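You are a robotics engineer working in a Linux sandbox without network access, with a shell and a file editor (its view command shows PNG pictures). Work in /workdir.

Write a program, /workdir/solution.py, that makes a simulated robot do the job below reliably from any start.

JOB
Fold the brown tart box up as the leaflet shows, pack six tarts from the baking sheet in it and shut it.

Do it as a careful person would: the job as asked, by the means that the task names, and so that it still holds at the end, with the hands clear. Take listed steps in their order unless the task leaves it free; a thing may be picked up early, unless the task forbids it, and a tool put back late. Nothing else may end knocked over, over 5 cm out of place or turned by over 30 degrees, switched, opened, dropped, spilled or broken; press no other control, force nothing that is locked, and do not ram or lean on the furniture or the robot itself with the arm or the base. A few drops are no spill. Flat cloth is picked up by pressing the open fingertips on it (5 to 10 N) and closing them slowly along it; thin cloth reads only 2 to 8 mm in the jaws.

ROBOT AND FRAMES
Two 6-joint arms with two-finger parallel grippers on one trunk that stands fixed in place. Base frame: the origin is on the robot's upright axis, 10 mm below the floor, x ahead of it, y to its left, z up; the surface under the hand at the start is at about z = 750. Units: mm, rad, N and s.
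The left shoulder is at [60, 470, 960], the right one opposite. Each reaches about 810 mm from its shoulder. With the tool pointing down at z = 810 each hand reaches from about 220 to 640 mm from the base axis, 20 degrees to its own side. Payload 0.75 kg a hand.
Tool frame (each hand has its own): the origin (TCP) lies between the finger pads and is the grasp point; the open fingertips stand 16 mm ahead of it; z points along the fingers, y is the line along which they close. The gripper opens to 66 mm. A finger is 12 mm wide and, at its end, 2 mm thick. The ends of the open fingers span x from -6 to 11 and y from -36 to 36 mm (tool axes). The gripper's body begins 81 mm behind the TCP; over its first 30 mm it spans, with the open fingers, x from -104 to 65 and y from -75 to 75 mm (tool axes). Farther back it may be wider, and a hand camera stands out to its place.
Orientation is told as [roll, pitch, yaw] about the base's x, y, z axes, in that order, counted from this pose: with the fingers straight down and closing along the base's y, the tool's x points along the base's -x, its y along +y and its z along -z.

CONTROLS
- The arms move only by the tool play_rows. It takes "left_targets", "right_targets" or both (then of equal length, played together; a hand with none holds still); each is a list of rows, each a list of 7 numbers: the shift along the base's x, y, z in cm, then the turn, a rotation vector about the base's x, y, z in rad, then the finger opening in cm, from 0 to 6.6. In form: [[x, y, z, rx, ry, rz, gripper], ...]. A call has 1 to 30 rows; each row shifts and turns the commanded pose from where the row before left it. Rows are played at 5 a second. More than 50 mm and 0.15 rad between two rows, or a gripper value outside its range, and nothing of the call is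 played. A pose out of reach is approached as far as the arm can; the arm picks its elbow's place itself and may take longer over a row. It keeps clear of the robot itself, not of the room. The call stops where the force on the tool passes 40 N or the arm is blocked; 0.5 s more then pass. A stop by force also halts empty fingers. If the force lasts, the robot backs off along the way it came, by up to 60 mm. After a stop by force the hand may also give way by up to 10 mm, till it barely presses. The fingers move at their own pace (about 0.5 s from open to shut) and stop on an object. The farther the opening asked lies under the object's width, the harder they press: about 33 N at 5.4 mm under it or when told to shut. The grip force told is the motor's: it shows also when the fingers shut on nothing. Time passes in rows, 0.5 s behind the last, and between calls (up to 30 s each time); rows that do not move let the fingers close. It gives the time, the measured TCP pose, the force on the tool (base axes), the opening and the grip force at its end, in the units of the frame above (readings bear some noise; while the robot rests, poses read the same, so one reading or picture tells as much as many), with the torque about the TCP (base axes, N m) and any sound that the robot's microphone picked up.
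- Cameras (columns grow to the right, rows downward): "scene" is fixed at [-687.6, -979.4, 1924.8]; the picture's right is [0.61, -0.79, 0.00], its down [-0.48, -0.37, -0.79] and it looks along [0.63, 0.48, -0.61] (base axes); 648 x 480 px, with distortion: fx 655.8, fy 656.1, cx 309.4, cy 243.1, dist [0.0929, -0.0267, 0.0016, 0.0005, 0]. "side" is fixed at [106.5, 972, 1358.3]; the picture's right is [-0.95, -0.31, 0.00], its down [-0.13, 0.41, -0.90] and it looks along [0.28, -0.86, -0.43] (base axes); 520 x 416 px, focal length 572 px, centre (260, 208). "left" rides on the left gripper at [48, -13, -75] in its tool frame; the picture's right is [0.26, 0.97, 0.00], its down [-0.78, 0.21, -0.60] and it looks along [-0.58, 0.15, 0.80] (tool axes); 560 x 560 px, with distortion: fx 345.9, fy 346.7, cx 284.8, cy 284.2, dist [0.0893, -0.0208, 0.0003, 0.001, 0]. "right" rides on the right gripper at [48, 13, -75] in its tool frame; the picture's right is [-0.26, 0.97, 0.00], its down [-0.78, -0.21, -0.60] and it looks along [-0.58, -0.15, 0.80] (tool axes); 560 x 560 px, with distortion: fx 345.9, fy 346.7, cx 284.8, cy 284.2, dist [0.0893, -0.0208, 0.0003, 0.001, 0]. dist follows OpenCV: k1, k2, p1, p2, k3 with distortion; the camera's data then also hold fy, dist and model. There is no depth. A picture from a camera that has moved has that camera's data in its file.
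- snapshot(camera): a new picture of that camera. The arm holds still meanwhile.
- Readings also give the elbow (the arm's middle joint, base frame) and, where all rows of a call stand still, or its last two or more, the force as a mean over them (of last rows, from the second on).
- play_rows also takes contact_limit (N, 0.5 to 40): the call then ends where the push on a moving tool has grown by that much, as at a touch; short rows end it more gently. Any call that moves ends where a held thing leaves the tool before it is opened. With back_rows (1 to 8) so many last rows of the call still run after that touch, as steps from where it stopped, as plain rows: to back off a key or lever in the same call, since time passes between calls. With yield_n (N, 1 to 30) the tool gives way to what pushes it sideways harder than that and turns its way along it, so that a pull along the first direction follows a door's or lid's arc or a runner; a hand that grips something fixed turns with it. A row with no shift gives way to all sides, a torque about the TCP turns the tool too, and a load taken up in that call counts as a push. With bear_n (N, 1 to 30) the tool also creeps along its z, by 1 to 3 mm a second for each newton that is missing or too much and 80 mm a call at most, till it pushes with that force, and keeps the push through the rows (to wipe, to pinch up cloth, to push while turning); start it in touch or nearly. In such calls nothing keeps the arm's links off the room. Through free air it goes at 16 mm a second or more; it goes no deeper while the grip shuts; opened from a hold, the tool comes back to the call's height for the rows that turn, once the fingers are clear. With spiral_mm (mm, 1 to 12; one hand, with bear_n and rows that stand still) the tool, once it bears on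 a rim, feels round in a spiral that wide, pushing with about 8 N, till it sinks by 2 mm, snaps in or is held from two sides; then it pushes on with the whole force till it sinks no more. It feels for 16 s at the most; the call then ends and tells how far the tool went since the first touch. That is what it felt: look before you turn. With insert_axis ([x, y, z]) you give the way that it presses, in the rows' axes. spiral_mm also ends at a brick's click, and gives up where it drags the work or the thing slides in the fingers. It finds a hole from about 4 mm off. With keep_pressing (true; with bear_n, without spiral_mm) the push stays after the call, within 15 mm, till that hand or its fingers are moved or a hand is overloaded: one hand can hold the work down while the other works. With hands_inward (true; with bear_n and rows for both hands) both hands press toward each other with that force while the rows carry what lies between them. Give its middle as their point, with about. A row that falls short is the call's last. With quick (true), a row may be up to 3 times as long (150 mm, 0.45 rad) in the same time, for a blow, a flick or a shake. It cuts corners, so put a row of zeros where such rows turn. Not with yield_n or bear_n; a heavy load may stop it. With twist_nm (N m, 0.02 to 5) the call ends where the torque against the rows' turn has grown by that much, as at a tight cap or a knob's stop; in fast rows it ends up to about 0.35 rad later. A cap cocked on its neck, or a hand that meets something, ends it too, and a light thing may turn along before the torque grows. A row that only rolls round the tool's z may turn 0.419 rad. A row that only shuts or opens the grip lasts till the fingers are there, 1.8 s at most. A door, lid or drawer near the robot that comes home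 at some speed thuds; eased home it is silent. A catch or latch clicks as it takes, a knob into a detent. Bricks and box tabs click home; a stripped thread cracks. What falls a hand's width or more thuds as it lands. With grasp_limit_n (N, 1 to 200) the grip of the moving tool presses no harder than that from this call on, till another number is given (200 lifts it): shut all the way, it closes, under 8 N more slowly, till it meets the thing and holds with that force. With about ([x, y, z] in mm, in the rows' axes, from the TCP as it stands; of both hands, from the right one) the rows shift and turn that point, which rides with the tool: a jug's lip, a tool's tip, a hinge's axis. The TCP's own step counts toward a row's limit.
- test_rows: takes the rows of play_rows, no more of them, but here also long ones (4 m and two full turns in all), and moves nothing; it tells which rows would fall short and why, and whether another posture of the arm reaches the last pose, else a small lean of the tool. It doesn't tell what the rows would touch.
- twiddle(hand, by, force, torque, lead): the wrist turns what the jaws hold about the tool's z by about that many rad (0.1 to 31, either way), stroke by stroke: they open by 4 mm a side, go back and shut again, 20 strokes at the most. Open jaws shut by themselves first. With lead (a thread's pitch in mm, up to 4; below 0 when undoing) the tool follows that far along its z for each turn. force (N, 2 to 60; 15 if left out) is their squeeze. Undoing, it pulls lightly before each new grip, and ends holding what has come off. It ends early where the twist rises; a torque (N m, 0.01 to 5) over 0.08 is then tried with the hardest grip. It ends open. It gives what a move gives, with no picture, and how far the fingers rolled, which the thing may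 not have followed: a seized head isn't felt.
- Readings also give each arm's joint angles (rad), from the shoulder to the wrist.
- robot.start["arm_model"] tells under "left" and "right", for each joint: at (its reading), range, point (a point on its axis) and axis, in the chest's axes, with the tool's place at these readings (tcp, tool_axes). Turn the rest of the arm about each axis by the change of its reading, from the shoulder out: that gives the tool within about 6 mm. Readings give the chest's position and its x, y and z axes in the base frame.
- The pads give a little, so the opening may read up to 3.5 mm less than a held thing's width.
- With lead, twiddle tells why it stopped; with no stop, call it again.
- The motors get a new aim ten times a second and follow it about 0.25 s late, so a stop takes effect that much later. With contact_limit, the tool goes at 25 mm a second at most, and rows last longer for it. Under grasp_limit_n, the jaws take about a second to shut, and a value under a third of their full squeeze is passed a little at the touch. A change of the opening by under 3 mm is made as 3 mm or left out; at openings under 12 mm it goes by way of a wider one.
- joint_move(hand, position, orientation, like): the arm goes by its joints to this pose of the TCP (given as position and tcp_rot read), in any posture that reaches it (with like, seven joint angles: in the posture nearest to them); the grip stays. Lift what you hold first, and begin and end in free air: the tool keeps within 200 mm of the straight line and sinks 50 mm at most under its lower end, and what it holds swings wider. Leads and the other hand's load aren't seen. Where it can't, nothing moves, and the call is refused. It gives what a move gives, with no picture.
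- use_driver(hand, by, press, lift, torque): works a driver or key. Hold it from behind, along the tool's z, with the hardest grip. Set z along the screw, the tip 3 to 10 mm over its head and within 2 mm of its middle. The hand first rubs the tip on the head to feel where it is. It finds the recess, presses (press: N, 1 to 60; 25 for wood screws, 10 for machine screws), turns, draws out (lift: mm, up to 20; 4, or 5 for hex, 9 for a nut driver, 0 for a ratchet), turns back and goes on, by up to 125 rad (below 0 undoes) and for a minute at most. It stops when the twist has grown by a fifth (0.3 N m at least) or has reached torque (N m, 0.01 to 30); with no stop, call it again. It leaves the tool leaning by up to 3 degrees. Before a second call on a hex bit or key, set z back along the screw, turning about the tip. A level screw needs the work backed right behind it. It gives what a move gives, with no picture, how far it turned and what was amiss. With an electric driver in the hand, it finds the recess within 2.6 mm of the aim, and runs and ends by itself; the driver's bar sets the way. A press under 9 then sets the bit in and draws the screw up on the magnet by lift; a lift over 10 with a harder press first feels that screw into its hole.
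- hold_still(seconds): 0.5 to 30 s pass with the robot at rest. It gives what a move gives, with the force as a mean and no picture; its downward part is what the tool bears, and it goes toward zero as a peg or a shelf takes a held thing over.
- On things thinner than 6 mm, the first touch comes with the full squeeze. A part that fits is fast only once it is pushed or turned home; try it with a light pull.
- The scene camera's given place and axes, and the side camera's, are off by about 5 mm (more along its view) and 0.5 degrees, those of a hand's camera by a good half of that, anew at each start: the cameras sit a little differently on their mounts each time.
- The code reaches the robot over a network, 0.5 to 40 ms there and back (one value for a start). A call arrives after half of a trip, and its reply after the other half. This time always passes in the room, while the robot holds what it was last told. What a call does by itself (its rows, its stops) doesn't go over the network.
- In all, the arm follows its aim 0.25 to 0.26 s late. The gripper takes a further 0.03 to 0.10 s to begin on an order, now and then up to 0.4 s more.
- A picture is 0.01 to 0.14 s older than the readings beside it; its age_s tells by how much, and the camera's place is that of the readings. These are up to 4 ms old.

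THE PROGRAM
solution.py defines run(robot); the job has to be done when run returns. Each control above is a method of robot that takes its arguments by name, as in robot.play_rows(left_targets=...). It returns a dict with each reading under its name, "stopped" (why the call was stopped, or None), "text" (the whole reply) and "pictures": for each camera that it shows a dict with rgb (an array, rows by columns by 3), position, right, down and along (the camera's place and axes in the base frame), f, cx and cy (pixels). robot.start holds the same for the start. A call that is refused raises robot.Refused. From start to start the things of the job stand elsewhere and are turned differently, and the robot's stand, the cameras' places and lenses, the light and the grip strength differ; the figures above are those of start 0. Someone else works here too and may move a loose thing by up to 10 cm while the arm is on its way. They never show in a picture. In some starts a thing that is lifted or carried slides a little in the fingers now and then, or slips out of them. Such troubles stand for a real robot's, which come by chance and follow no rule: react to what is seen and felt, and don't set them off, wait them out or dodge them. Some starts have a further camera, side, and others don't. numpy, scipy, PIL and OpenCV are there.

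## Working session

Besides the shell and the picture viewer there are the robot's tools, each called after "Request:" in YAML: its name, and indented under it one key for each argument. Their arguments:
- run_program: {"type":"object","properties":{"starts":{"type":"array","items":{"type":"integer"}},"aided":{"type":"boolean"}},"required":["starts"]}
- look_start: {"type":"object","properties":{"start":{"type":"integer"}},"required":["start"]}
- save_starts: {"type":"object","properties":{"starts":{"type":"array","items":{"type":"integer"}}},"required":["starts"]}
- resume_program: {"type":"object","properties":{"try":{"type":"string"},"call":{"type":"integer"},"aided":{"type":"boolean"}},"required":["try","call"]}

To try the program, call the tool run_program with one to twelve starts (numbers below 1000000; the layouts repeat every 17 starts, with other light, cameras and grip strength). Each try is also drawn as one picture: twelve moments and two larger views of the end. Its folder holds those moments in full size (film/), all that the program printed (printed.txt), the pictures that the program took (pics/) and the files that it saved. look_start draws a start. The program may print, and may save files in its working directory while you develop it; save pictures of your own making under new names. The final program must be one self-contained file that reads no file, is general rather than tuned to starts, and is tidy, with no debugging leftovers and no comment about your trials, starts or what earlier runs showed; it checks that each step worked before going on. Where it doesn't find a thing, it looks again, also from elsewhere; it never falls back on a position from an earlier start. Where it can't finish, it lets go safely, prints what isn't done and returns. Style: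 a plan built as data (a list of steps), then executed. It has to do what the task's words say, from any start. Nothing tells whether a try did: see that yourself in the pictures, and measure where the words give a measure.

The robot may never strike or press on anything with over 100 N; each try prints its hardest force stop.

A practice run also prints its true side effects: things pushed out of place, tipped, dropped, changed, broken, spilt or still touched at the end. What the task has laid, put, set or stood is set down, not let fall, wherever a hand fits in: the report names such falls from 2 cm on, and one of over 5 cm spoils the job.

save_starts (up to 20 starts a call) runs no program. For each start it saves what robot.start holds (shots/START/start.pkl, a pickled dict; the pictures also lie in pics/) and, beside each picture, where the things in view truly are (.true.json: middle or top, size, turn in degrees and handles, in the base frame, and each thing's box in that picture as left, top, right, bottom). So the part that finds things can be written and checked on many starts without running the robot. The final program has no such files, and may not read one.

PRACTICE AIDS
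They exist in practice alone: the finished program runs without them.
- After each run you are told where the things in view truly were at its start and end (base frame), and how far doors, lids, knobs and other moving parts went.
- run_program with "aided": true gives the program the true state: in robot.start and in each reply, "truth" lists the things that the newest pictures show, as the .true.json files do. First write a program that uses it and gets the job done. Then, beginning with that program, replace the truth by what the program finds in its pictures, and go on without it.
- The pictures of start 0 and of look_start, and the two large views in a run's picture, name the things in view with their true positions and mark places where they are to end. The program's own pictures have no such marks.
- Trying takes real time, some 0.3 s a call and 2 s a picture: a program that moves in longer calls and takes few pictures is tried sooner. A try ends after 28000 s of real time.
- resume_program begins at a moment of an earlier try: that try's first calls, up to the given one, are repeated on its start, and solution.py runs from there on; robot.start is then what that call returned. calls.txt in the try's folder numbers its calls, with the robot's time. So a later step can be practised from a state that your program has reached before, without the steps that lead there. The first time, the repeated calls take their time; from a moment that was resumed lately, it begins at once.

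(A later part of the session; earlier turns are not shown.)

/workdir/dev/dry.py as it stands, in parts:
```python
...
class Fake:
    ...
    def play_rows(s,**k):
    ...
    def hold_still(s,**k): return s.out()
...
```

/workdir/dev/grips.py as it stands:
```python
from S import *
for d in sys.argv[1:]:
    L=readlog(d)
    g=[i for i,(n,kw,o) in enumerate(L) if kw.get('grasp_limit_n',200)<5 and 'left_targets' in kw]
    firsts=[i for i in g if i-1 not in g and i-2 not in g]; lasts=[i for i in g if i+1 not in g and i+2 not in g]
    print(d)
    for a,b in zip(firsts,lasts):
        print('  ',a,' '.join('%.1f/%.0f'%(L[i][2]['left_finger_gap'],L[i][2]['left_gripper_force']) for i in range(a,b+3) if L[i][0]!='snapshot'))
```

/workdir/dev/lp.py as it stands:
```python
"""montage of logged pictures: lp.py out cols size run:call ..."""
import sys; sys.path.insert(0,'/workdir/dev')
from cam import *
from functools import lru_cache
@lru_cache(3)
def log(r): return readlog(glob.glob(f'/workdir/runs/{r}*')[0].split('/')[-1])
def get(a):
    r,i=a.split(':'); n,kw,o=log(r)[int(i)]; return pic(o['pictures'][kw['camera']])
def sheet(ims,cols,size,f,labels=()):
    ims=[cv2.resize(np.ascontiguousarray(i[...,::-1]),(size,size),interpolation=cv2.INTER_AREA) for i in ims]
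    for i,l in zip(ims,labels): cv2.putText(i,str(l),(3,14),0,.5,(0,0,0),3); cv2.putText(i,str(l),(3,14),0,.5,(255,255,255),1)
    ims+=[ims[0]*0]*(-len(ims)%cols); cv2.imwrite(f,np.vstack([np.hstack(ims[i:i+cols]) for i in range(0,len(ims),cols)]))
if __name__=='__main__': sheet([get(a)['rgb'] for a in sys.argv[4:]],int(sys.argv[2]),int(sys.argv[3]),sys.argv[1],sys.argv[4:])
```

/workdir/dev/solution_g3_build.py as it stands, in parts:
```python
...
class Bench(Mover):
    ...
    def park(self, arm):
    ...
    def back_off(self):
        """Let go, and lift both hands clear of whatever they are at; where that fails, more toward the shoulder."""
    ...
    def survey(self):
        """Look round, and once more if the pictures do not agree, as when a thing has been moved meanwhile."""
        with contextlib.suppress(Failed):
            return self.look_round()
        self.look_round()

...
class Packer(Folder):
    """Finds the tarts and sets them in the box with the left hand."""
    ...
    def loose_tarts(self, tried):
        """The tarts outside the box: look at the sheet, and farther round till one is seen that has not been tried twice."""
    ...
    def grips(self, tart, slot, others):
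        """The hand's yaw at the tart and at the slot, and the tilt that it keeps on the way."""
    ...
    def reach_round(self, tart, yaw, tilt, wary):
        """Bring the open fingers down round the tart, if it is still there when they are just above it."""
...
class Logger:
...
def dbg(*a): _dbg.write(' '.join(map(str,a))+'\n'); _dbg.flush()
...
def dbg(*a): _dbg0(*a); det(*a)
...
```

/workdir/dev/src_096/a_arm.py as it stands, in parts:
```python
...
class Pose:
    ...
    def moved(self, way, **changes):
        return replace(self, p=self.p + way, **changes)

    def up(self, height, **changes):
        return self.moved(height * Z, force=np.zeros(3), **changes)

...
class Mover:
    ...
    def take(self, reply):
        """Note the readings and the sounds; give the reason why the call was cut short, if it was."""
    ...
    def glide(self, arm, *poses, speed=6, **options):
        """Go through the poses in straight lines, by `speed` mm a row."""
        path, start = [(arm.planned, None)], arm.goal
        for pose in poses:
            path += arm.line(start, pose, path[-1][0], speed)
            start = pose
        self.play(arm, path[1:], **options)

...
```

```bash
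cd /workdir; ls src 2>/dev/null || ls dev/src; cat src/h_tarts.py 2>/dev/null || cat dev/src/h_tarts.py
```

```text
a_arm.py
b_box.py
c_see.py
d_room.py
e_bench.py
f_folds.py
g_work.py
h_tarts.py
i_plan.py
z_dev.py


# ---------------------------------------------------------------- the tarts

TART_RADIUS, TART_TOP, TART_GRIP = 27.0, 25.0, 3.0
BOX_HEIGHT, HOVERING, LOW_HEIGHT, CARRYING_HEIGHT = 55.0, 26.0, 32.0, 64.0
SLOTS = np.array([(x, y, TART_TOP - 2) for y in (-34, 26) for x in (59, -59, 0)])


def likeness_to_tart(view, grid, cell, in_box):
    """How clearly, on most sides, the picture shows a tart round each point of the grid: in the box by its bright rim,
    elsewhere by being more orange than its surroundings."""
    red, green, blue = cv2.split(view.rgb)
    ridges = cv2.dilate(cv2.morphologyEx(np.log(green + 20), cv2.MORPH_TOPHAT, np.ones((7, 7))), np.ones((3, 3)))
    seen, orange, ridges = view.sample(grid, (red - blue) / (red + blue + 60), ridges)
    seen = cv2.erode(np.float32(seen & (unit(view.eye - grid)[..., 2] > 0.5)), np.ones((5, 5)))
    orange = cv2.GaussianBlur(orange, (0, 0), 1.2 / cell)

    def rings(image, *radii):
        return np.array([[cv2.warpAffine(image, np.c_[np.eye(2), -radius / cell * heading(way)[:2]], image.shape[::-1])
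                          for way in np.arange(0, 360, 22.5)] for radius in radii])

    sides = np.where(in_box, 0.6 * (rings(ridges, 22.5, 25).max(0) - rings(ridges, 12, 15).mean(0)),
                     rings(orange, 18.5, 21.5).max(0) - rings(orange, 27, 31).min(0))
    in_view = rings(seen, 18, 31).min(0) > 0.99
    return np.where(in_view.sum(0) >= 13, np.sort(np.where(in_view, sides, 1), 0)[1:7].mean(0), np.nan)


def tarts_in(views, box, centre, span, cell=2.0):
    """The middles of the tarts' tops that the pictures show round the centre, the clearest first."""
    steps = np.arange(-span, span + 1, cell)
    grid = vec(*centre[:2], box.origin[2] + TART_TOP) + np.stack(np.meshgrid(steps, steps, 0, indexing="ij"), -1)[:, :, 0]
    local = box.local(grid)
    in_box, on_card = within_walls(local) > 16, (np.abs(local + 110 * Y) < (125, 215, 100)).all(-1)
    maps = np.reshape([likeness_to_tart(view, grid, cell, in_box) for view in views], (-1, *in_box.shape))
    likeness, tarts = np.nansum(maps, 0) / np.maximum(np.isfinite(maps).sum(0), 1) * (in_box | ~on_card), []
    SCORES.clear()  # DEV
    while likeness.max() > 0.065:
        peak = grid[np.unravel_index(likeness.argmax(), likeness.shape)]
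        near = np.linalg.norm(grid - peak, axis=-1) < 40
        tarts.append(np.average(grid[near], 0, np.maximum(likeness[near] - 0.7 * likeness.max(), 0)))
        SCORES.append(likeness.max())  # DEV
        likeness[near] = 0
    return np.reshape(tarts, (-1, 3))
SCORES = []  # DEV


def tart_grip(top, yaw, tilt, gap):
    R = tool(yaw, tilt, yaw)
    return Pose(top + (11 - abs(tilt) / 15) * R[:, 2], R, gap)


def within_walls(points):
    """How far points in the box's frame lie inside its walls."""
    return np.minimum(105 - np.abs(points[..., 0]), 75 - np.abs(points[..., 1] + 1.5))


def packing_and_shutting(angles, tilt):
    """The moves that decide where the box has to stand, if the hand may lean so far to reach its back row."""
    grips = [tart_grip(slot, -60 if slot[0] >= 0 else -85, tilt if slot[1] < 0 else tilt - 16, 60) for slot in SLOTS]
    return [Move("left", [pose]) for grip in grips for pose in (grip, grip.up(CARRYING_HEIGHT))] + shut_lid(angles)


class Packer(Folder):
    """Finds the tarts and sets them in the box with the left hand."""

    def bring_near(self):
        """Put the box as near to the left hand as there is room for."""
        for tilt in (22, 28, 34, 40):
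            with contextlib.suppress(Failed):
                self.prepare(lambda angles: packing_and_shutting(angles, tilt))
                return self.park(self.right)
        raise Failed("the left hand cannot reach into the box")

    def view_of(self, target, side):
        """A picture of the spot from a little to one side, or None if the left hand cannot get there."""
        way = target - self.left.shoulder
        yaw = np.degrees(np.arctan2(way[1], way[0])) + 15 * side
        poses = [aimed(target + 190 * Z - short * heading(yaw) + 40 * side * heading(yaw - 90), target, yaw)
                 for short in range(50, 300, 30)]
        return next(self.views_from(self.left, [pose for pose in poses if self.comfortable(self.left, pose)][:2]), None)

    def views_of_box(self):
        return list(filter(None, [self.view_of(self.slots()[1], -1), self.view_of(self.box.origin, 1)]))

    def packed_tarts(self, set_down):
        """The tarts in the box; one that was set down there and is not made out is taken to be at its slot."""
        views = self.views_of_box()
        if not self.glance(self.left, {}):
            self.look({})
            self.bring_near()
            views = self.views_of_box()
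        tarts = tarts_in(views, self.box, self.box.origin, 150)
        tarts = tarts[within_walls(self.box.local(tarts)) > 0]
        self.report_tarts(tarts)  # DEV
        slots = self.slots()[sorted(set_down)]
        unseen = slots[cdist(slots, tarts).min(1, initial=1000) > 35]
        return np.r_[tarts, unseen[:max(len(set_down) - len(tarts), 0)]]

    def loose_tarts(self, tried):
        """The tarts outside the box: look at the sheet, and farther round till one is seen that has not been tried twice."""
        sheet = self.room.grid[self.room.from_sheet < 0].mean(0)
        between, views = (sheet + self.box.origin) / 2, []
        for targets in ([sheet] * 2, [sheet + 110 * heading(way) for way in (-90, 0, 90, 180)],
                        [between + 170 * heading(way) for way in (0, 180)]):
            views += filter(None, map(self.view_of, targets, itertools.cycle((-1, 1))))
            tarts = tarts_in(views, self.box, between, 400)
            tarts = tarts[np.min([self.room.at(self.room.from_edge, tarts), self.room.at(self.room.from_leaflet, tarts),
                                  -within_walls(self.box.local(tarts))], 0) > 12]
            dbg('  loose', len(tarts), *[f'{x*100:.0f}' for x in SCORES])  # DEV
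            if ((cdist(tarts, tried) < 15).sum(1) < 2).any():
                break
        return tarts

    def slots(self):
        return self.box.origin + SLOTS @ turn(Z, self.box.yaw).T

    def fit_of(self, grip, others):
        """How much room, up to 5 mm, the left hand has in this grip on a tart."""
        try:
            postures = [self.left.solve(pose, USUAL_POSTURE) for pose in (grip, grip.up(CARRYING_HEIGHT))]
        except Unreachable:
            return -1000
        points = grip.p + np.r_[HAND_BODY, finger(grip.gap, 1, step=4), finger(grip.gap, -1, step=4)] @ grip.R.T
        local = self.box.local(points)
        walls = within_walls(local) if within_walls(self.box.local(grip.p)) > 0 else -10 - within_walls(local)
        beside = cdist(points[:, :2], others[:, :2]).min(1, initial=1000) - TART_RADIUS
        return min(5, *[self.left.ease(q) / 4 for q in postures], self.clearance(self.left, postures[0], grip.gap, 0),
                   np.maximum(walls, local[:, 2] - BOX_HEIGHT).min() + 5, np.maximum(beside, local[:, 2] - TART_TOP).min())

    def grips(self, tart, slot, others):
        """The hand's yaw at the tart and at the slot, and the tilt that it keeps on the way."""
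        options = []
        for tilt in range(-6, 43, 3):
            fits, yaws = zip(*[max((self.fit_of(tart_grip(top, yaw, tilt, gap), others) - abs(yaw + 50) / 100, yaw)
                                   for yaw in range(-140, 41, 10)) for top, gap in ((tart, 66), (slot, 61))])
            options.append((min(fits) - abs(tilt) / 10, *yaws, tilt))
        fit, *angles = max(options)
        dbg('  grips', tart[:2].round(), round(fit), angles)  # DEV
        if fit < -8:
            raise Unreachable
        return angles

    def corrected(self, pose):
        """The pose to ask for, to make up for what the left hand is off its last one."""
        return pose.moved(np.clip(self.left.goal.p - self.left.tips().p, -6, 6))

    def sight(self, tart, reach):
        """Where the left hand's camera shows the tart now."""
        for seen in tarts_in([self.picture(self.left)], self.box, tart, 70, 1):
            dbg('  sight', (seen - tart)[:2].round(), f'{SCORES[0]:.2f}')  # DEV
            if np.linalg.norm(seen - tart) < reach:
                return seen
        raise Stopped("the tart is not where it was")

    def reach_round(self, tart, yaw, tilt, wary):
        """Bring the open fingers down round the tart, if it is still there when they are just above it."""
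        self.travel(self.left, tart_grip(tart, yaw, tilt, 66).back(75 - tilt / 3).up(0.7 * tilt))
        tart = self.sight(tart, 20)
        self.glide(self.left, tart_grip(tart, yaw, tilt, 66).up(HOVERING), speed=7)
        if wary:
            self.sight(tart, 7)
        self.glide(self.left, self.corrected(tart_grip(tart, yaw, tilt, 66)), speed=4)
        return tart

    def carry(self, pose, speed):
        """Move the tart in the jaws; a stop ends that only if the tart is gone or the stop comes again."""
        for _ in range(3):
            with contextlib.suppress(Stopped):
                self.left.goal = replace(self.left.goal, gap=0)
                self.glide(self.left, replace(pose, gap=0), speed=speed, holding=True, grasp_limit_n=TART_GRIP)
                if self.left.gap > TART_RADIUS:
                    return
            if self.left.gap < TART_RADIUS:
                break
        raise Stopped("the tart cannot be carried on")

    def carry_over(self, way):
        """Carry the tart low along the way and over the box's wall; where that cannot be done, put it back."""
        outside = [pose for pose in way if within_walls(self.box.local(pose.p)) < -50]
        rise = (outside or way[:1])[-1]
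        try:
            for pose in (way[0].up(LOW_HEIGHT), rise.up(LOW_HEIGHT), rise.up(CARRYING_HEIGHT), way[-1].up(CARRYING_HEIGHT)):
                self.carry(pose, 12)
            self.carry(way[-1].up(HOVERING), 7)
        except (Stopped, Unreachable):
            if self.left.gap > TART_RADIUS:
                here, above = self.left.tips(), way[0].up(CARRYING_HEIGHT)
                for pose in (here.up(above.p[2] - here.p[2]), above, way[0]):
                    self.carry(pose, 7)
            raise

    def transfer(self, tart, slot, others, wary):
        """Take a tart and set it down at the slot."""
        arm, (first_yaw, last_yaw, tilt) = self.left, self.grips(tart, slot, others)
        tart = self.reach_round(tart, first_yaw, tilt, wary)
        held = (tart - arm.tips().p) @ arm.goal.R * (1, 0, 1)
        self.carry(arm.goal, 40)
        self.take(self.robot.hold_still(seconds=1))
        dbg('  held', tart[:2].round(), held.round(), 'gap', arm.gap, arm.grip, f'{SCORES[-1]:.2f}')  # DEV
        self.empty, way = False, []
        for top, yaw in zip(np.linspace(tart, slot, 40), np.linspace(first_yaw, last_yaw, 40)):
            R = tool(yaw, tilt, yaw)
            way.append(Pose(top - R @ held, R, 0))
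        self.carry_over(way)
        self.carry(self.corrected(way[-1]), 4)
        dbg('  set', self.box.local(arm.tips().p + arm.tips().R @ held).round(), 'gap', arm.gap, arm.grip)  # DEV
        self.let_go()

    def let_go(self):
        """Open wider than the tart's rim, and fully before the fingertips pass it."""
        free = replace(self.left.goal, gap=min(self.left.gap + 14, 62))
        self.glide(self.left, free, free, speed=40)
        self.glide(self.left, free.up(9, gap=66), speed=4)
        self.glide(self.left, free.up(CARRYING_HEIGHT, gap=66), speed=6)

    def pack(self):
        """Set tarts in the free slots, those that lie astray in the box first, till all six are in their places."""
        self.bring_near()
        set_down, tried = set(), np.empty((0, 3))
        for _ in range(18):
            tarts = self.packed_tarts(set_down)
            waiting = np.flatnonzero((cdist(tarts, self.slots()).min(1) > 16) & (cdist(tarts, tried) > 10).all(1))
            if not len(waiting):
                if len(tarts) >= len(SLOTS):
                    return
                loose = self.loose_tarts(tried)
                waiting, tarts = np.argsort((cdist(loose, tried) < 15).sum(1) // 2, kind="stable"), np.r_[loose, tarts]
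            for number in waiting[:1]:
                tart, others, tried = tarts[number], np.delete(tarts, number, 0), np.r_[tried, tarts[[number]]]
                space = cdist(self.slots(), others).min(1, initial=2 * TART_RADIUS - 6)
                try:
                    if space.max() > 2 * TART_RADIUS - 14:
                        self.transfer(tart, self.slots()[space.argmax()], others, wary=(cdist([tart], tried) < 7).sum() < 2)
                        set_down = set_down - set(np.flatnonzero(cdist([tart], self.slots()) < 35)) | {space.argmax()}
                except (Stopped, Unreachable):
                    dbg('  !! tart:', repr(__import__('sys').exc_info()[1]))  # DEV
                    self.back_off()
        raise Failed("not all six tarts are seen in the box")
```

```bash
cd /workdir/dev; python3 grips.py 098_start700009 | head -190 | awk '{printf "%s | ", $0; if (NR%3==0) print ""}'; echo; cat ../runs/098_start700009/printed.txt | tail -5; ls ../runs/098_start700009; sed -n '/def glide/,/def /p' src/e_bench.py src/g_work.py src/a_arm.py| head -70
```

```text
098_start700009 |    103 40.5/6 37.7/3 51.3/0 |    107 40.8/4 40.1/2 54.1/0 | 
   111 40.1/8 39.1/4 53.0/0 |    115 42.8/5 37.7/0 51.3/0 |    119 40.8/0 39.4/4 53.4/0 | 
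   123 41.1/9 39.8/3 53.7/0 |    127 40.5/6 39.4/3 53.4/0 |    131 39.8/2 40.1/2 54.1/0 | 
   135 42.8/7 39.4/3 53.4/0 |    139 41.1/1 36.7/1 50.7/0 |    143 41.1/5 38.8/3 52.7/0 | 
   147 39.4/10 39.1/4 53.0/0 |    151 41.5/9 36.7/8 50.7/0 |    155 40.1/10 39.8/3 54.1/0 | 
   159 40.1/7 35.4/2 49.6/0 |    163 37.7/8 36.4/5 50.3/0 |    167 38.8/9 36.7/4 50.7/0 | 
   171 38.1/8 36.0/4 50.0/0 |    175 40.8/8 36.7/10 50.3/0 |    179 38.1/7 38.1/3 52.0/0 | 
   183 35.4/1 36.0/4 50.0/0 |    187 38.1/5 37.4/3 51.3/0 |    191 40.8/7 35.4/1 49.6/0 | 
   195 40.8/10 36.7/3 51.0/0 |    199 37.1/6 36.0/4 50.3/0 |    203 39.4/2 39.4/2 53.4/0 | 
   207 40.8/8 35.7/1 49.6/0 |    211 38.4/1 34.0/2 48.3/0 |    215 40.1/2 36.7/1 51.0/0 | 
   219 40.1/9 34.3/8 48.6/0 |    223 38.1/8 35.0/3 49.0/0 |    227 37.7/9 33.7/2 47.9/0 | 
   231 37.4/1 36.7/2 50.7/0 |    235 40.1/7 35.7/9 50.0/0 |    239 38.4/2 34.7/3 48.6/0 | 
   251 41.1/5 40.5/3 54.7/0 |    255 43.9/1 43.2/1 57.5/0 |    259 43.2/5 42.2/2 56.1/0 | 
   263 40.1/1 40.1/3 54.1/0 |    267 44.2/1 40.8/3 54.7/0 |    271 41.1/9 38.4/3 52.4/0 | 
   275 42.5/7 41.1/2 55.1/0 |    279 43.2/6 38.1/13 52.4/0 |    283 42.2/7 40.5/2 54.4/0 | 
   287 42.8/1 36.7/1 51.0/0 |    291 42.2/5 37.7/10 52.0/0 |    295 41.5/1 35.7/1 50.0/0 | 
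   299 36.7/1 36.7/4 50.7/0 |    303 38.1/8 36.4/4 50.3/0 |    307 38.8/5 37.4/4 51.3/0 | 
   311 38.1/9 35.7/4 50.0/0 |    315 38.4/2 38.1/2 52.4/0 |    319 37.7/12 37.1/3 51.3/0 | 
   323 38.4/2 34.7/2 48.3/0 |    327 38.4/6 37.4/2 51.3/0 |    331 38.1/0 36.7/4 50.7/0 | 
   335 39.8/10 39.4/1 53.7/0 |    339 38.4/5 37.7/3 51.7/0 |    343 37.1/1 36.4/4 50.7/0 | 
   347 40.8/6 36.0/3 50.0/0 |    351 38.8/7 37.4/2 51.3/0 |    355 36.0/8 35.4/5 49.3/0 | 
   359 40.8/7 37.7/2 51.7/0 |    363 37.7/8 37.4/2 51.3/0 |    367 37.7/6 36.0/4 50.0/0 | 
   371 39.4/7 35.7/2 50.0/0 |    375 37.7/3 37.7/3 51.7/0 |    379 39.8/3 39.4/2 53.4/0 | 
   383 40.5/10 37.1/2 51.0/0 |    387 36.7/12 35.7/4 49.6/0 |    399 41.5/5 39.1/3 53.0/0 | 
   403 41.8/6 39.8/3 53.7/0 |    407 41.5/5 40.5/3 54.4/0 |    411 40.5/11 37.7/4 52.0/0 | 
   415 40.5/7 40.1/3 54.1/0 |    419 40.5/8 40.5/3 54.4/0 |    423 41.1/10 39.4/3 53.7/0 | 
   427 42.2/9 41.5/2 55.4/0 |    431 41.1/8 40.1/3 54.1/0 |    435 43.9/6 41.1/2 55.1/0 | 
   439 40.1/8 37.1/2 51.0/0 |    443 41.1/4 40.5/2 54.4/0 |    447 41.1/10 40.8/2 54.7/0 | 
   451 44.2/1 40.1/3 54.1/0 |    455 43.9/2 37.7/1 51.7/0 |    459 42.8/2 38.1/8 52.4/0 | 
   463 40.5/12 37.7/4 52.0/0 |    467 40.5/1 39.4/3 53.4/0 |    471 42.8/4 38.4/2 52.7/0 | 
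   475 41.1/1 40.8/3 54.7/0 |    479 41.1/9 38.8/3 52.7/0 |    483 41.1/10 37.1/3 50.7/0 | 
   487 42.2/7 37.4/11 51.7/0 |    491 38.1/2 37.4/3 51.3/0 |    495 41.5/8 39.4/3 53.7/0 | 
   499 39.4/8 39.8/3 53.7/0 |    503 43.9/2 38.8/10 52.4/0 |    507 42.8/2 38.8/9 53.0/0 | 
   511 41.1/5 36.7/8 50.7/0 |    515 43.5/8 42.8/1 56.8/0 |    519 39.8/9 40.1/3 54.1/0 | 
   523 42.8/2 38.8/9 53.0/0 |    527 42.8/9 37.7/9 51.7/0 |    531 41.1/5 37.1/3 51.3/0 | 
   535 43.5/7 37.7/12 51.3/0 |    547 42.8/7 41.5/2 55.4/0 |    551 44.9/6 42.2/2 56.4/0 | 
   555 44.9/2 41.5/2 55.4/0 |    559 44.5/6 41.5/2 55.4/0 |    563 44.9/7 40.1/9 53.7/0 | 
   567 41.1/5 38.8/4 52.7/0 |    571 41.1/5 37.4/10 51.0/0 |    575 42.5/3 37.1/9 51.3/0 | 
   579 40.1/5 39.1/3 53.0/0 |    583 43.2/2 38.4/9 52.4/0 |    587 42.8/8 40.8/2 54.4/0 | 
   591 42.2/6 40.5/2 54.4/0 |    595 42.2/10 39.4/2 53.4/0 |    599 39.4/10 38.4/3 52.4/0 | 
   603 40.8/6 39.1/2 53.0/0 |    607 39.8/5 37.4/3 51.7/0 |    611 38.8/9 37.4/3 51.3/0 | 
   615 39.8/5 37.1/4 51.3/0 |    619 42.8/1 38.1/4 52.0/0 |    623 38.8/1 37.1/4 51.0/0 | 
   627 41.5/5 39.1/2 53.0/0 |    631 42.5/2 38.4/3 52.4/0 |    635 42.5/1 35.0/9 49.3/0 | 
   639 37.4/3 37.1/3 51.0/0 |    643 34.0/1 33.3/3 47.3/0 |    647 39.4/2 37.7/2 51.7/0 | 
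   651 38.4/2 36.7/2 50.7/0 |    655 39.4/2 36.0/2 50.3/0 |    659 35.7/10 35.0/3 49.0/0 | 
   663 41.1/9 38.8/2 52.7/0 |    667 40.1/2 33.7/4 48.3/0 |    671 0.3/0 39.4/0 39.4/0 | 
   681 44.5/2 39.4/9 53.4/0 |    685 44.2/6 38.4/7 52.4/0 |    689 40.5/7 39.1/4 53.0/0 | 
   693 40.1/0 40.1/3 54.1/0 |    697 43.2/1 42.5/1 56.4/0 |    701 42.8/4 37.7/6 52.0/0 | 
   705 40.8/5 38.4/4 52.4/0 |    709 42.5/6 38.4/2 52.0/0 |    713 40.1/8 37.7/5 51.7/0 | 
   717 43.2/8 40.1/3 54.1/0 |    721 42.8/7 39.4/3 53.4/0 |    725 39.4/10 39.1/4 53.0/0 | 
   729 40.8/5 39.8/3 54.1/0 |    733 40.8/9 40.5/2 54.4/0 |    737 42.8/7 40.5/2 54.4/0 | 
   741 41.1/1 40.1/3 54.1/0 |    745 37.1/8 37.4/4 51.3/0 |    749 43.5/7 38.1/10 52.4/0 | 
   753 42.8/3 42.5/1 56.4/0 |    757 42.8/8 37.7/1 51.7/0 |    761 43.9/7 40.5/1 54.4/0 | 
   765 40.8/9 37.1/1 50.7/0 |    769 42.5/7 36.7/9 51.0/0 |    773 41.1/6 38.1/4 52.0/0 | 
   777 42.8/2 37.4/1 51.3/0 |    781 38.8/8 38.8/2 52.7/0 |    785 37.7/14 36.4/5 50.7/0 | 
   789 41.1/2 36.0/10 50.0/0 |    793 41.8/2 36.4/9 50.7/0 |    797 41.1/1 39.8/2 53.7/0 | 
   801 40.5/2 36.7/1 51.0/0 |    805 37.7/10 15.3/0 28.9/0 | 
limit None grips 168
calls.txt
dbg.txt
det.txt
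film
film.png
log.pkl
pics
printed.txt
solution.pyTraceback (most recent call last):
  File "/workdir/dev/grips.py", line 8, in <module>
    print('  ',a,' '.join('%.1f/%.0f'%(L[i][2]['left_finger_gap'],L[i][2]['left_gripper_force']) for i in range(a,b+3) if L[i][0]!='snapshot'))
                 ~~~~~~~~^^^^^^^^^^^^^^^^^^^^^^^^^^^^^^^^^^^^^^^^^^^^^^^^^^^^^^^^^^^^^^^^^^^^^^^^^^^^^^^^^^^^^^^^^^^^^^^^^^^^^^^^^^^^^^^^^^^^^
  File "/workdir/dev/grips.py", line 8, in <genexpr>
    print('  ',a,' '.join('%.1f/%.0f'%(L[i][2]['left_finger_gap'],L[i][2]['left_gripper_force']) for i in range(a,b+3) if L[i][0]!='snapshot'))
                                                                                                                          ~^^^
IndexError: list index out of range
sed: can't read src/e_bench.py: No such file or directory
sed: can't read src/g_work.py: No such file or directory
sed: can't read src/a_arm.py: No such file or directory
```

```bash
cd /workdir/dev; for d in ../runs/098_*; do echo $d $(tail -1 $d/printed.txt); grep -h '^.*limit' $d/dbg.txt | tail -18 | awk '{printf "%s;", $0}'; echo; done; cat S.py | head -40
```

```text
../runs/098_start1 limit None grips 195

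../runs/098_start12 limit 8 grips 1
limit 4 44.0 4.0;limit 5 44.0 4.1;limit 6 44.0 3.3;limit 7 43.3 4.2;limit 8 42.4 5.3;
../runs/098_start13 limit 11 grips 1
limit 4 45.2 2.4;limit 5 44.5 3.0;limit 6 43.4 4.4;limit 7 42.5 6.4;limit 8 41.8 6.4;limit 9 40.9 7.1;limit 10 40.0 8.3;limit 11 38.1 9.2;
../runs/098_start14 limit 15 grips 1
limit 4 39.1 4.4;limit 5 39.1 4.0;limit 6 39.1 4.0;limit 7 38.8 4.6;limit 8 37.8 6.3;limit 9 37.2 7.1;limit 10 36.9 8.3;limit 11 36.1 9.9;limit 12 35.9 9.6;limit 13 35.3 10.3;limit 14 34.2 12.3;limit 15 33.2 13.2;
../runs/098_start15 limit 20 grips 1
limit 4 42.9 2.5;limit 5 41.9 2.8;limit 6 41.0 3.9;limit 7 39.7 4.4;limit 8 39.4 5.7;limit 9 38.1 6.6;limit 10 36.5 7.2;limit 11 35.5 9.1;limit 12 33.3 10.1;limit 13 31.4 10.4;limit 14 30.1 11.4;limit 15 27.2 12.4;limit 16 25.6 13.6;limit 17 24.0 14.4;limit 18 23.4 15.5;limit 19 21.1 16.6;limit 20 19.5 17.3;
../runs/098_start3 limit None grips 182

../runs/098_start4 limit None grips 175

../runs/098_start7 limit None grips 175

../runs/098_start700009 limit None grips 168

../runs/098_start9 limit None grips 175

"""loads src/*.py into this module for offline tests"""
import sys,glob,time; sys.path.insert(0,'/workdir/dev')
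for _f in sorted(glob.glob('/workdir/src/[a-y]_*.py')): exec(compile(open(_f).read(),_f,'exec'))
from lp import *
np.set_printoptions(precision=2,suppress=True,linewidth=200)
def short(n):
    if not n.startswith('brown'): return n
    return n[15:].replace('left','far').replace('right','near').replace('lid ','') or 'floor'
def abbr(k): return {'front wall':'c1','wall top':'c2','inner wall':'c3','back wall':'c4'}.get(k) or (''.join(w[0] for w in k.split()).upper() if ' ' in k else k)
def true_box(T,z):
    b=T['floor']; box=Box(vec(*b['centre'][:2],z),b['yaw']%360-180)
    for k in PANELS: box.angles[k]=T.get(k,{}).get('now',0.0)
    return box
def draw(v,box,reach=2.5):
    im=np.ascontiguousarray(v.lens['rgb']).copy(); im[v.hidden>0]=im[v.hidden>0]*.7+(0,0,70)
    for c in box.corners().values():
        P=np.concatenate([np.linspace(a,b,8) for a,b in zip(c,np.roll(c,-1,0))]); cv2.polylines(im,[(v.project(P)*16).astype(np.int32)],True,(255,0,255),1,cv2.LINE_AA,4)
    return im
def views_of(d,upto=None):
    L=readlog(d); st=L[0][2]; arms={h:Arm(h) for h in HANDS}; V=[]; T={}
    for h,a in arms.items(): a.read(st); a.find_mount(st['pictures'][h])
    for i,(n,kw,o) in enumerate(L[:upto]):
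        for t in o.get('truth',[]): T[short(t['name'])]=t
        if n!='snapshot':
            for a in arms.values(): a.read(o)
        elif i>4 and kw['camera'] in HANDS: a=arms[kw['camera']]; v=View(pic(o['pictures'][a.name]),a); v.i=i; v.T=dict(T); v.truth=o.get('truth',[]); V.append(v)
    return arms,V
def surveyed(d):
    """arms, views, box of a run's survey (cached calibration)"""
    arms,V=views_of(d,75); V=V[:27]; f=f'/tmp/cal_{d}.pkl'
    try: E,o,y=pickle.load(open(f,'rb')); box=Box(o,y)
    except Exception:
        T=V[0].T; box=true_box(T,T['floor']['foot_top_z'][0]); S_=[]
        for v in V:
            if g:=sight_blank(v,box): S_.append(g); box,m=calibrate(arms,box,S_)
        for r in (12,4): box,m=calibrate(arms,box,[g for v in V if (g:=sight_blank(v,box,r))])
        E={h:a.errors for h,a in arms.items()}; pickle.dump((E,box.origin,box.yaw),open(f,'wb'))
    for h in HANDS: arms[h].errors[:]=E[h]
    for v in V: v.eye,v.axes=v.arm.camera(v.q)
    return arms,V,box
```

```bash
cd /workdir; grep -n "def glide" src/*.py; sed -n '/    def play/,/    def travel/p' src/e_bench.py | head -120; grep -n "grasp_limit\|self.empty\|def back_off" src/*.py; sed -n '/def back_off/,/^$/p' src/*.py; cat src/i_plan.py
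```

```text
src/a_arm.py:300:    def glide(self, arm, *poses, speed=6, **options):
src/e_bench.py:84:    def back_off(self):
src/e_bench.py:94:                               speed=10, grasp_limit_n=200)
src/g_work.py:95:        if self.empty and not shift.yaw:
src/g_work.py:153:            self.glide(arm, *poses, speed=move.speed, grasp_limit_n=move.squeeze)
src/h_tarts.py:171:                self.glide(self.left, replace(pose, gap=0), speed=speed, holding=True, grasp_limit_n=TART_GRIP)
src/h_tarts.py:201:        self.empty, way = False, []
    def back_off(self):
        """Let go, and lift both hands clear of whatever they are at; where that fails, more toward the shoulder."""
        for homeward, arm in itertools.product((0, 10, 25, 50), (self.right, self.left)):
            here = arm.tips()
            if here.p[2] < self.room.level + 170:
                eased = here.up(4, gap=min(arm.gap + 8, 66))
                clear = eased.back(45).up(15, gap=max(eased.gap, 40)).moved(homeward * unit(arm.shoulder - here.p))
                arm.anchored = False
                with contextlib.suppress(Stopped, Unreachable):
                    self.glide(arm, eased, clear, clear.up(max(self.room.level + 190 - clear.p[2], 0)),
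                               speed=10, grasp_limit_n=200)



# ---------------------------------------------------------------- the plan

@dataclass
class Step:
    name: str
    action: callable
    details: tuple = ()


def folding(name, outcome, recipe, *details, wanted, enough, tries, counted=None, clicks=0):
    """A step that repeats a recipe till the creases, together, stay folded by so many degrees."""
    return Step(name, Folder.fold,
                (lambda angles: recipe(angles, *details), outcome, counted or outcome, wanted, enough, tries, clicks))


PLAN = [
    Step("find the flat box", Bench.survey),
    *[folding(f"fold the {side} up", {side: 85}, fold_face, side, 174, 57, 145, wanted=82, enough=78, tries=14) for side in SIDES],
    *[folding(f"fold the {ear} in", {ear: 85}, fold_ear, ear, wanted=74, enough=66, tries=2) for ear in EARS],
    folding("bend the inner wall up", {"inner wall": 80}, bend_inner_wall, wanted=75, enough=71, tries=12),
    folding("fold the front wall up", {"front wall": 45}, raise_front, wanted=32, enough=28, tries=9),
    *[folding(f"set the {side} upright", {side: 88}, straighten, side, wanted=89, enough=70, tries=1) for side in SIDES[::-1]],
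    folding("roll the inner wall over the ears", {"front wall": 90, "wall top": 80, "inner wall": 100}, roll_over,
            wanted=82, enough=82, tries=6, counted=("front wall",), clicks=2),
    Step("take the tray as locked", Folder.lock, (LOCKED_TRAY,)),
    *[folding(f"fold the {wing} up", {wing: 96}, fold_face, wing, 168, 48, wanted=88, enough=82, tries=10) for wing in WINGS],
    folding("fold the flap up", {"flap": 55}, fold_face, "flap", 100, 26, wanted=48, enough=42, tries=9),
    *[folding(f"press the {ear} in", {ear: 95}, iron_ear, ear, wanted=88, enough=82, tries=2) for ear in EARS[2:]],
    folding("fold the back wall up", {"back wall": 32}, raise_back, wanted=18, enough=14, tries=2),
    Step("pack six tarts", Packer.pack),
    folding("shut the lid", {"back wall": 90, "lid": 90, "flap": 88}, shut_lid, wanted=174, enough=174, tries=3,
            counted=("back wall", "lid")),
]


def run(robot):
    worker = Packer(robot)
    troubles = (Failed, Stopped, Unreachable, ValueError, robot.Refused)
    for number, step in enumerate(PLAN):
        try:
            step.action(worker, *step.details)
        except troubles as why:
            print(f"Could not {step.name}: {why}. Not done:", "; ".join(each.name for each in PLAN[number:]))
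            break
    else:
        print("The box is folded up, holds six tarts and is shut.")
    with contextlib.suppress(*troubles):
        worker.back_off()
```

```bash
cd /workdir/dev; ls -d ../runs/097_* | head -3; python3 grips.py $(ls -d ../runs/097_* | head -3 | xargs -n1 basename) 2>&1 | tail -25; ls -d ../runs/095_* ../runs/094_* | head; cat r2.py; cat mk.sh
```

```text
../runs/097_start170
../runs/097_start176
../runs/097_start178
Traceback (most recent call last):
  File "/workdir/dev/grips.py", line 3, in <module>
    L=readlog(d)
  File "/workdir/dev/cam.py", line 17, in readlog
    with open(f'/workdir/runs/{d}/log.pkl','rb') as f:
         ~~~~^^^^^^^^^^^^^^^^^^^^^^^^^^^^^^^^^^^
FileNotFoundError: [Errno 2] No such file or directory: '/workdir/runs/097_start170/log.pkl'
../runs/094_start121
../runs/094_start123
../runs/094_start124
../runs/094_start125
../runs/094_start126
../runs/094_start127
../runs/094_start129
../runs/094_start132
../runs/094_start144
../runs/094_start500006
def run(robot): dev_run(robot)
cd /workdir; cat src/[a-z]_*.py $(for f in "$@"; do echo dev/$f; done) > solution.py
```

```bash
cd /workdir; sed -n 255,375p src/a_arm.py; cd dev; python3 grips.py 094_start121 094_start123 094_start500006 2>&1 | tail -25; cat ../src/z_dev.py | head -80
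```

```text
    def take(self, reply):
        """Note the readings and the sounds; give the reason why the call was cut short, if it was."""
        self.reply = reply
        self.clicks += sum(line.count("click") for line in reply["text"].splitlines() if line.startswith("heard"))
        reason = reply.get("stopped") or ("the arm fell short" if "out of reach" in reply["text"] else "")
        for arm in self.arms.values():
            arm.read(reply)
            if reason:
                arm.lose_track()
        return reason

    def wait(self, seconds):
        if reason := self.take(self.robot.hold_still(seconds=seconds)):
            raise Stopped(reason)

    def anchor(self, arm):
        """Make the commanded pose a known one, a little above where the hand is in free air."""
        tcp, R = arm.links(arm.q)[2:]
        with contextlib.suppress(self.robot.Refused):
            self.take(self.robot.joint_move(hand=arm.name, position=(tcp + 15 * Z).tolist(),
                                            orientation=Rotation.from_matrix(R @ DOWN).as_euler("xyz").tolist(),
                                            like=np.insert(arm.q, 2, 0).tolist()))
            arm.aim, arm.planned, arm.goal, arm.anchored = (tcp + 15 * Z, R), arm.q, arm.tips(), True

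    def play(self, arm, path, holding=False, **options):
        """Play the path; unless something is being carried, go on where the robot merely misses a thing in the jaws."""
        rows, places = [], []
        for place, (q, pose) in enumerate(path):
            aim = arm.command(q, pose)
            shift, swing = aim[0] - arm.aim[0], rotation_vector(aim[1] @ arm.aim[1].T)
            parts = int(max(np.linalg.norm(shift) / 48, np.linalg.norm(swing) / 0.145)) + 1
            rows += [np.r_[shift / 10 / parts, swing / parts, np.clip(pose.gap, 0, 66) / 10].tolist()] * parts
            places += [place] * parts
            arm.aim, arm.goal = aim, pose
        for first in range(0, len(rows), 30):
            if reason := self.take(self.robot.play_rows(**{arm.name + "_targets": rows[first:first + 30]}, **options)):
                if holding or "left the tool" not in reason:
                    raise Stopped(reason)
                row = re.search(r"in row (\d+)", self.reply["text"])
                done = min(first + (int(row.group(1)) if row else 30), len(rows))
                rest = path[places[done - 1]:]
                return self.play(arm, arm.line(arm.goal, rest[0][1], arm.q, 5) + rest[1:], **options)
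        arm.regulate()

    def glide(self, arm, *poses, speed=6, **options):
        """Go through the poses in straight lines, by `speed` mm a row."""
        path, start = [(arm.planned, None)], arm.goal
        for pose in poses:
            path += arm.line(start, pose, path[-1][0], speed)
            start = pose
        self.play(arm, path[1:], **options)

    def swing(self, arm, route, pose):
        """Go through free air along the postures of the route, the last of which gives the pose."""
        postures = route[:1]
        for q in route[1:]:
            way = np.linalg.norm(arm.tips(q).p - arm.tips(postures[-1]).p)
            postures += list(np.linspace(postures[-1], q, int(max(np.abs(q - postures[-1]).max() / 0.13, way / 35)) + 2))[1:]
        postures.insert(-1, 0.3 * postures[-2] + 0.7 * postures[-1])
        self.play(arm, [(q, pose) for q in postures[1:]])
        arm.learn()
094_start121
   1569 46.9/7 44.1/2 44.1/2 44.1/2 44.1/2 44.1/2 44.1/2 44.1/2 58.0/0 65.9/0
   1601 42.4/9 42.4/3 42.4/3 42.4/3 42.4/3 42.4/3 42.4/3 42.4/2 56.2/0 65.9/0
   1633 47.7/6 42.8/6 41.4/4 41.4/4 41.4/4 41.4/4 41.4/4 41.4/4 55.5/0 65.9/0
   1665 44.5/6 44.3/2 44.3/2 44.3/2 44.3/1 44.3/2 44.3/2 44.3/2 58.3/0 65.9/0
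   1697 42.2/8 41.2/4 41.2/4 41.2/3 41.2/4 41.2/4 41.2/4 41.2/3 55.1/0 65.5/0
   1741 43.5/4 43.1/2 43.1/2 43.1/2 43.1/3 42.6/2 42.6/2 42.6/2 56.6/0 65.9/0
094_start123
   1783 43.0/7 41.6/3 41.6/3 41.6/3 41.6/3 41.6/3 41.6/3 41.6/3 55.6/0 65.5/0
   1815 44.7/2 40.7/4 40.9/4 40.9/3 40.9/4 40.9/3 40.9/4 40.9/4 54.8/0 65.7/0
   1847 44.7/5 43.9/2 42.4/10 40.3/5 40.3/5 40.3/5 40.3/4 40.3/5 54.4/0 65.9/0
   1879 43.7/7 42.4/3 42.4/3 42.4/2 42.4/3 42.4/2 42.4/2 42.4/3 56.5/0 65.9/0
   1911 45.1/8 42.0/4 42.0/3 42.0/4 42.0/3 42.0/3 42.0/3 42.0/3 55.9/0 65.9/0
   1955 44.9/7 42.2/2 42.2/3 42.2/3 42.2/3 42.2/3 42.2/2 42.2/2 56.3/0 65.9/0
094_start500006
   1349 42.3/1 41.6/5 41.6/4 41.6/4 41.6/5 41.6/4 41.6/5 41.6/5 55.6/0 65.8/0
   1381 43.8/1 43.8/2 43.8/2 43.8/3 43.8/2 43.8/2 43.8/2 43.8/2 57.7/0 66.1/0
   1413 47.6/4 43.8/3 43.8/3 43.8/3 43.8/3 43.8/3 43.8/3 43.8/3 57.7/0 63.3/0
   1445 44.1/2 43.0/3 43.0/3 43.0/3 43.0/3 43.0/3 43.0/3 43.0/3 57.0/0 65.5/0
   1477 45.8/6 43.0/2 43.4/2 43.4/3 43.4/2 43.4/3 43.4/2 43.4/2 57.4/0 66.1/0
   1521 43.4/2 43.4/2 43.4/2 43.4/2 43.4/2 43.4/2 43.4/2 43.4/2 57.4/0 63.3/0


# ---------------------------------------------------------------- DEV ONLY
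import os, pickle, time, traceback, builtins
np.set_printoptions(precision=1, suppress=True, linewidth=200)
def short(n):
    if not n.startswith('brown'): return n
    return n[15:].replace('left','far').replace('right','near').replace('lid ','') or 'floor'
def abbr(k): return {'front wall':'c1','wall top':'c2','inner wall':'c3','back wall':'c4'}.get(k) or (''.join(w[0] for w in k.split()).upper() if ' ' in k else k)
class Logger:
    def __init__(s,robot):
        s._r=robot; s.start=robot.start; s.Refused=robot.Refused; s._f=open('log.pkl','wb'); s.n=0; s.truth={}; s.old={}; s._put('start',{},robot.start)
    def _put(s,name,kw,o):
        for t in o.get('truth',[]): s.truth[short(t['name'])]=t
        s.tarts=[t for t in o.get('truth',[]) if t['name']=='tart']
        for l in o['text'].split('\n') if name not in ('start','snapshot') else []:
            if l and not l.startswith(('left_','right_','clock','chest','right joints','left joints','stops so')): dbg(f'#{s.n} TEXT',l[:130])
        e={k:v for k,v in o.items() if k not in('pictures','text')}
        e['pictures']={c:{**p,'rgb':cv2.imencode('.jpg',p['rgb'],[1,97,cv2.IMWRITE_JPEG_SAMPLING_FACTOR,cv2.IMWRITE_JPEG_SAMPLING_FACTOR_444])[1]} for c,p in o.get('pictures',{}).items()}
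        pickle.dump((name,kw,e),s._f); s._f.flush()
    def __getattr__(s,name):
        def f(**kw):
            s.n+=1
            o=getattr(s._r,name)(**kw); s._put(name,kw,o); return o
        return f
    def state(s):
        if 'floor' not in s.truth: return ''
        b=s.truth['floor']; now={k:round(t['now']) for k,t in s.truth.items() if 'now' in t}; now['box']=(*map(int,b['centre'][:2]),round((b['yaw'])%360-180))+((b['tilt'],) if b['tilt'] else ()); old=s.old; s.old=now
        return ' '.join(f"{abbr(k)}={v}".replace(' ','') for k,v in now.items() if old.get(k,0)!=v)
_dbg=open('dbg.txt','w')
def dbg(*a): _dbg.write(' '.join(map(str,a))+'\n'); _dbg.flush()
def true_box(T,z):
    b=T['floor']; box=Box(vec(*b['centre'][:2],z),b['yaw']%360-180)
    for k in PANELS: box.angles[k]=T.get(k,{}).get('now',0.0)
    return box
_det=open('det.txt','w')
_dbg0=dbg
def det(*a): _det.write(' '.join(map(str,a))+'\n'); _det.flush()
def dbg(*a): _dbg0(*a); det(*a)
def _off(s,box):
    if 'floor' not in s.robot.truth: return ''
    B=true_box(s.robot.truth,box.origin[2]); return f"off {B.local(box.origin)[:2].round()} {box.yaw-B.yaw:.0f}"
def _report(s,box,views,creases):
    T=s.robot.truth; tr=lambda k:T.get(k,{}).get('now',0.0); s.robot.state()
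    dbg(f'#{s.robot.n} look',box.origin[:2].round(),round(box.yaw),'%.0f/%.0f'%agreement(box,views),s.off(box),*[f"{abbr(k)}={box.angles[k]:.0f}"+(f"({tr(k):.0f})" if T else '') for k in CREASES if k in creases or T and abs(box.angles[k]-tr(k))>6])
def _show(s,a,move,felt):
    n=s.number; t=a.tips(); R=turn(Z,s.box.yaw)
    if move.poses or move.gap is not None: det(f"   #{s.robot.n} {a.name[0]}{n}",s.box.local(t.p).round(),'e',felt.miss.round(),'z',np.sort(felt.fingertips[-1][:,2]),'F',(a.force@R).round(),f'g {a.gap:.0f}/{a.goal.gap:.0f} {a.grip:.0f}',s.robot.state(),*(['O',felt.offset] if any(move.heed) else []))
Folder.off,Folder.report,Folder.show=_off,_report,_show
def save_state(m,k):
    pickle.dump(dict(n=m.robot.n,k=k,next=PLAN[min(k,len(PLAN)-1)].name,box=(m.box.origin,m.box.yaw,m.box.angles),room={a:np.float16(b) if a[:4]=='from' else b for a,b in vars(m.room).items() if a!='grid'},
      arms={h:(a.errors,a.lag,a.lag_covariance) for h,a in m.arms.items()},truth=m.robot.truth),open(f'state{k}.pkl','wb'))
def load_state(m,S):
    m.box=Box(*S['box']); m.room=Room(S['room']['level']); vars(m.room).update({a:np.float32(b) if a[:4]=='from' else b for a,b in S['room'].items()})
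    for h,a in m.arms.items(): a.errors[:],a.lag,a.lag_covariance=S['arms'][h]
def dev_run(robot,last=99):
    import glob
    first=0; L=Logger(robot); S=None
    if robot.start['clock']>1:
        key=np.r_[robot.start['left_position'],robot.start['right_position'],robot.start['clock']]
        d,f=min((np.abs(np.load(f)-key)@[1,1,1,1,1,1,.01],f) for f in glob.glob('/workdir/runs/*/key*.npy'))
        S=pickle.load(open(f.replace('key','state').replace('npy','pkl'),'rb')); first=S['k']; L.n=S['n']; L.truth={**S['truth'],**L.truth}; dbg('resumed',f[14:],round(d,1)); pickle.dump(S,open('first.pkl','wb')); pickle.dump(S,open('state1.pkl','wb'))
    m=WORKER(L); t0=time.time(); c0=time.process_time()
    if S:
        load_state(m,S)
        if 'next' in S: first=[s.name for s in PLAN].index(S['next'])
        names=[s.name for s in PLAN[:first]]
        if 'take the tray as locked' in names: m.lock(LOCKED_TRAY)
        if 'pack six tarts' in names: m.empty=False
    for k,step in list(enumerate(PLAN))[first:last+1]:
        dbg(f'-- {k} {step.name} #{L.n} t={m.reply["clock"]:.0f}')
        try: step.action(m,*step.details)
        except Failed as e: dbg('FAILED',e); break
        save_state(m,k+1); np.save(f'key{k+1}.npy',np.r_[m.reply['left_position'],m.reply['right_position'],m.reply['clock']])
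    dbg(f'end #{L.n} t={m.reply["clock"]:.0f} real {time.time()-t0:.0f} cpu {time.process_time()-c0:.0f}')
def _rt(s,tarts):
    o=''
    if s.robot.tarts:
        B=true_box(s.robot.truth,s.robot.truth['floor']['foot_top_z'][0])
        o=' '.join('(%.0f,%.0f,%.0f%s)'%(*B.local(np.array(t['centre'])),f",T{t['tilt']}" if t['tilt'] else '') for t in s.robot.tarts if within_walls(B.local(np.array(t['centre'])))>0 or t['tilt'])
```

```bash
cd /workdir; sed -n '/    def line/,/^$/p;/    def lose_track/,/^$/p;/    def read/,/^$/p;/    def regulate/,/^$/p' src/a_arm.py
cat > dev/g4.py <<'EOF'
WORKER=Packer
def run(robot):
    L=Logger(robot); m=Packer(L); m.survey(); m.park(m.right); a=m.left; rng=np.random.default_rng(0)
    tarts=m.loose_tarts(np.empty((0,3)))[:6]; n=0
    def jaws(g,**o):
        m.take(L.play_rows(left_targets=[[0]*6+[g/10]],**o)); a.goal=replace(a.goal,gap=g); return '%.0f:%.1f/%.1f'%(g,a.gap,a.grip)
    for k,tart in enumerate(tarts):
        try:
            yaw,_,tilt=m.grips(tart,tart,np.delete(tarts,k,0)); m.reach_round(tart,yaw,tilt,True); home=a.goal
            for j in range(3):
                lim=(200,6,3)[(j+k)%3]; s=[]
                for g in np.arange(54,30,-3.2):
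                    s.append(jaws(g,grasp_limit_n=lim))
                    if a.grip>2.2: break
                for _ in range(2): m.take(L.hold_still(seconds=.5)); s.append('%.1f/%.1f'%(a.gap,a.grip))
                low=a.goal
                m.glide(a,low.up(30),speed=12,holding=True); s.append('up %.1f/%.1f'%(a.gap,a.grip))
                m.glide(a,low,speed=5,holding=True); s.append('dn %.1f/%.1f'%(a.gap,a.grip))
                dbg('G',k,tilt,lim,*s)
                free=replace(a.goal,gap=min(a.gap+14,62)); m.glide(a,free,free,speed=40)
                m.glide(a,replace(home,gap=66),home.moved(home.R@(rng.uniform(-1,1,3)*(1,2.5,2)),gap=66),speed=4)
            m.glide(a,home.up(64),speed=6)
        except (Stopped,Unreachable) as e: dbg('!!',repr(e)); m.back_off()
EOF
sh dev/mk.sh g4.py
```

```text
    def read(self, reply):
        q = np.array(reply[self.name + "_joint angles"])[[0, 1, 3, 4, 5, 6]]
        points, axes, tcp, _ = self.links(q)
        jacobian = np.cross(axes, tcp - points)[:3].T
        finer = np.linalg.lstsq(jacobian, reply[self.name + "_position"] - tcp, rcond=0.05)[0]
        self.q = q + np.r_[np.clip(finer, -0.001, 0.001), 0, 0, 0]
        self.gap = reply[self.name + "_finger_gap"]
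        self.grip = reply[self.name + "_gripper_force"]
        self.force = np.array(reply[self.name + "_ft_force"])

    def lose_track(self):
        """Reckon the commanded pose from the readings, as at the start or after a stop."""
        self.planned, self.goal, self.anchored, self.direction = self.q, self.tips(), False, np.zeros(6)
        self.aim = self.command(self.q, self.goal)

    def regulate(self):
        """Trim a firm press by what the motors tell, so that it is neither too slight nor near the force stop."""
        press = -self.goal.force[2]
        change = min(max(press - self.force[2], 0), max(29, press + 6) - np.linalg.norm(self.force))
        self.trim = np.clip(self.trim + min(change / press, 0.4), -0.5, 0.9) if press > 15 else 0.0

    def line(self, start, goal, q, speed):
        """Joint postures and poses, one for each row, along the straight way from start to goal."""
        swing = rotation_vector(goal.R @ start.R.T)
        rows = int(max(np.linalg.norm(goal.p - start.p), 100 * np.linalg.norm(swing), abs(goal.gap - start.gap) / 2,
                       np.linalg.norm(goal.force - start.force)) / speed) + 1
        path = []
        for t in np.arange(1, rows + 1) / rows:
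            pose = Pose(start.p + t * (goal.p - start.p), spin(t * swing) @ start.R, start.gap + t * (goal.gap - start.gap),
                        start.force + t * (goal.force - start.force), start.lever + t * (goal.lever - start.lever))
            before, q = q, self.solve(pose, q)
            parts = int(np.abs(q - before).max() / 0.15) + 1
            path += [(before + (q - before) * (k + 1) / parts, pose) for k in range(parts)]
        return path
```

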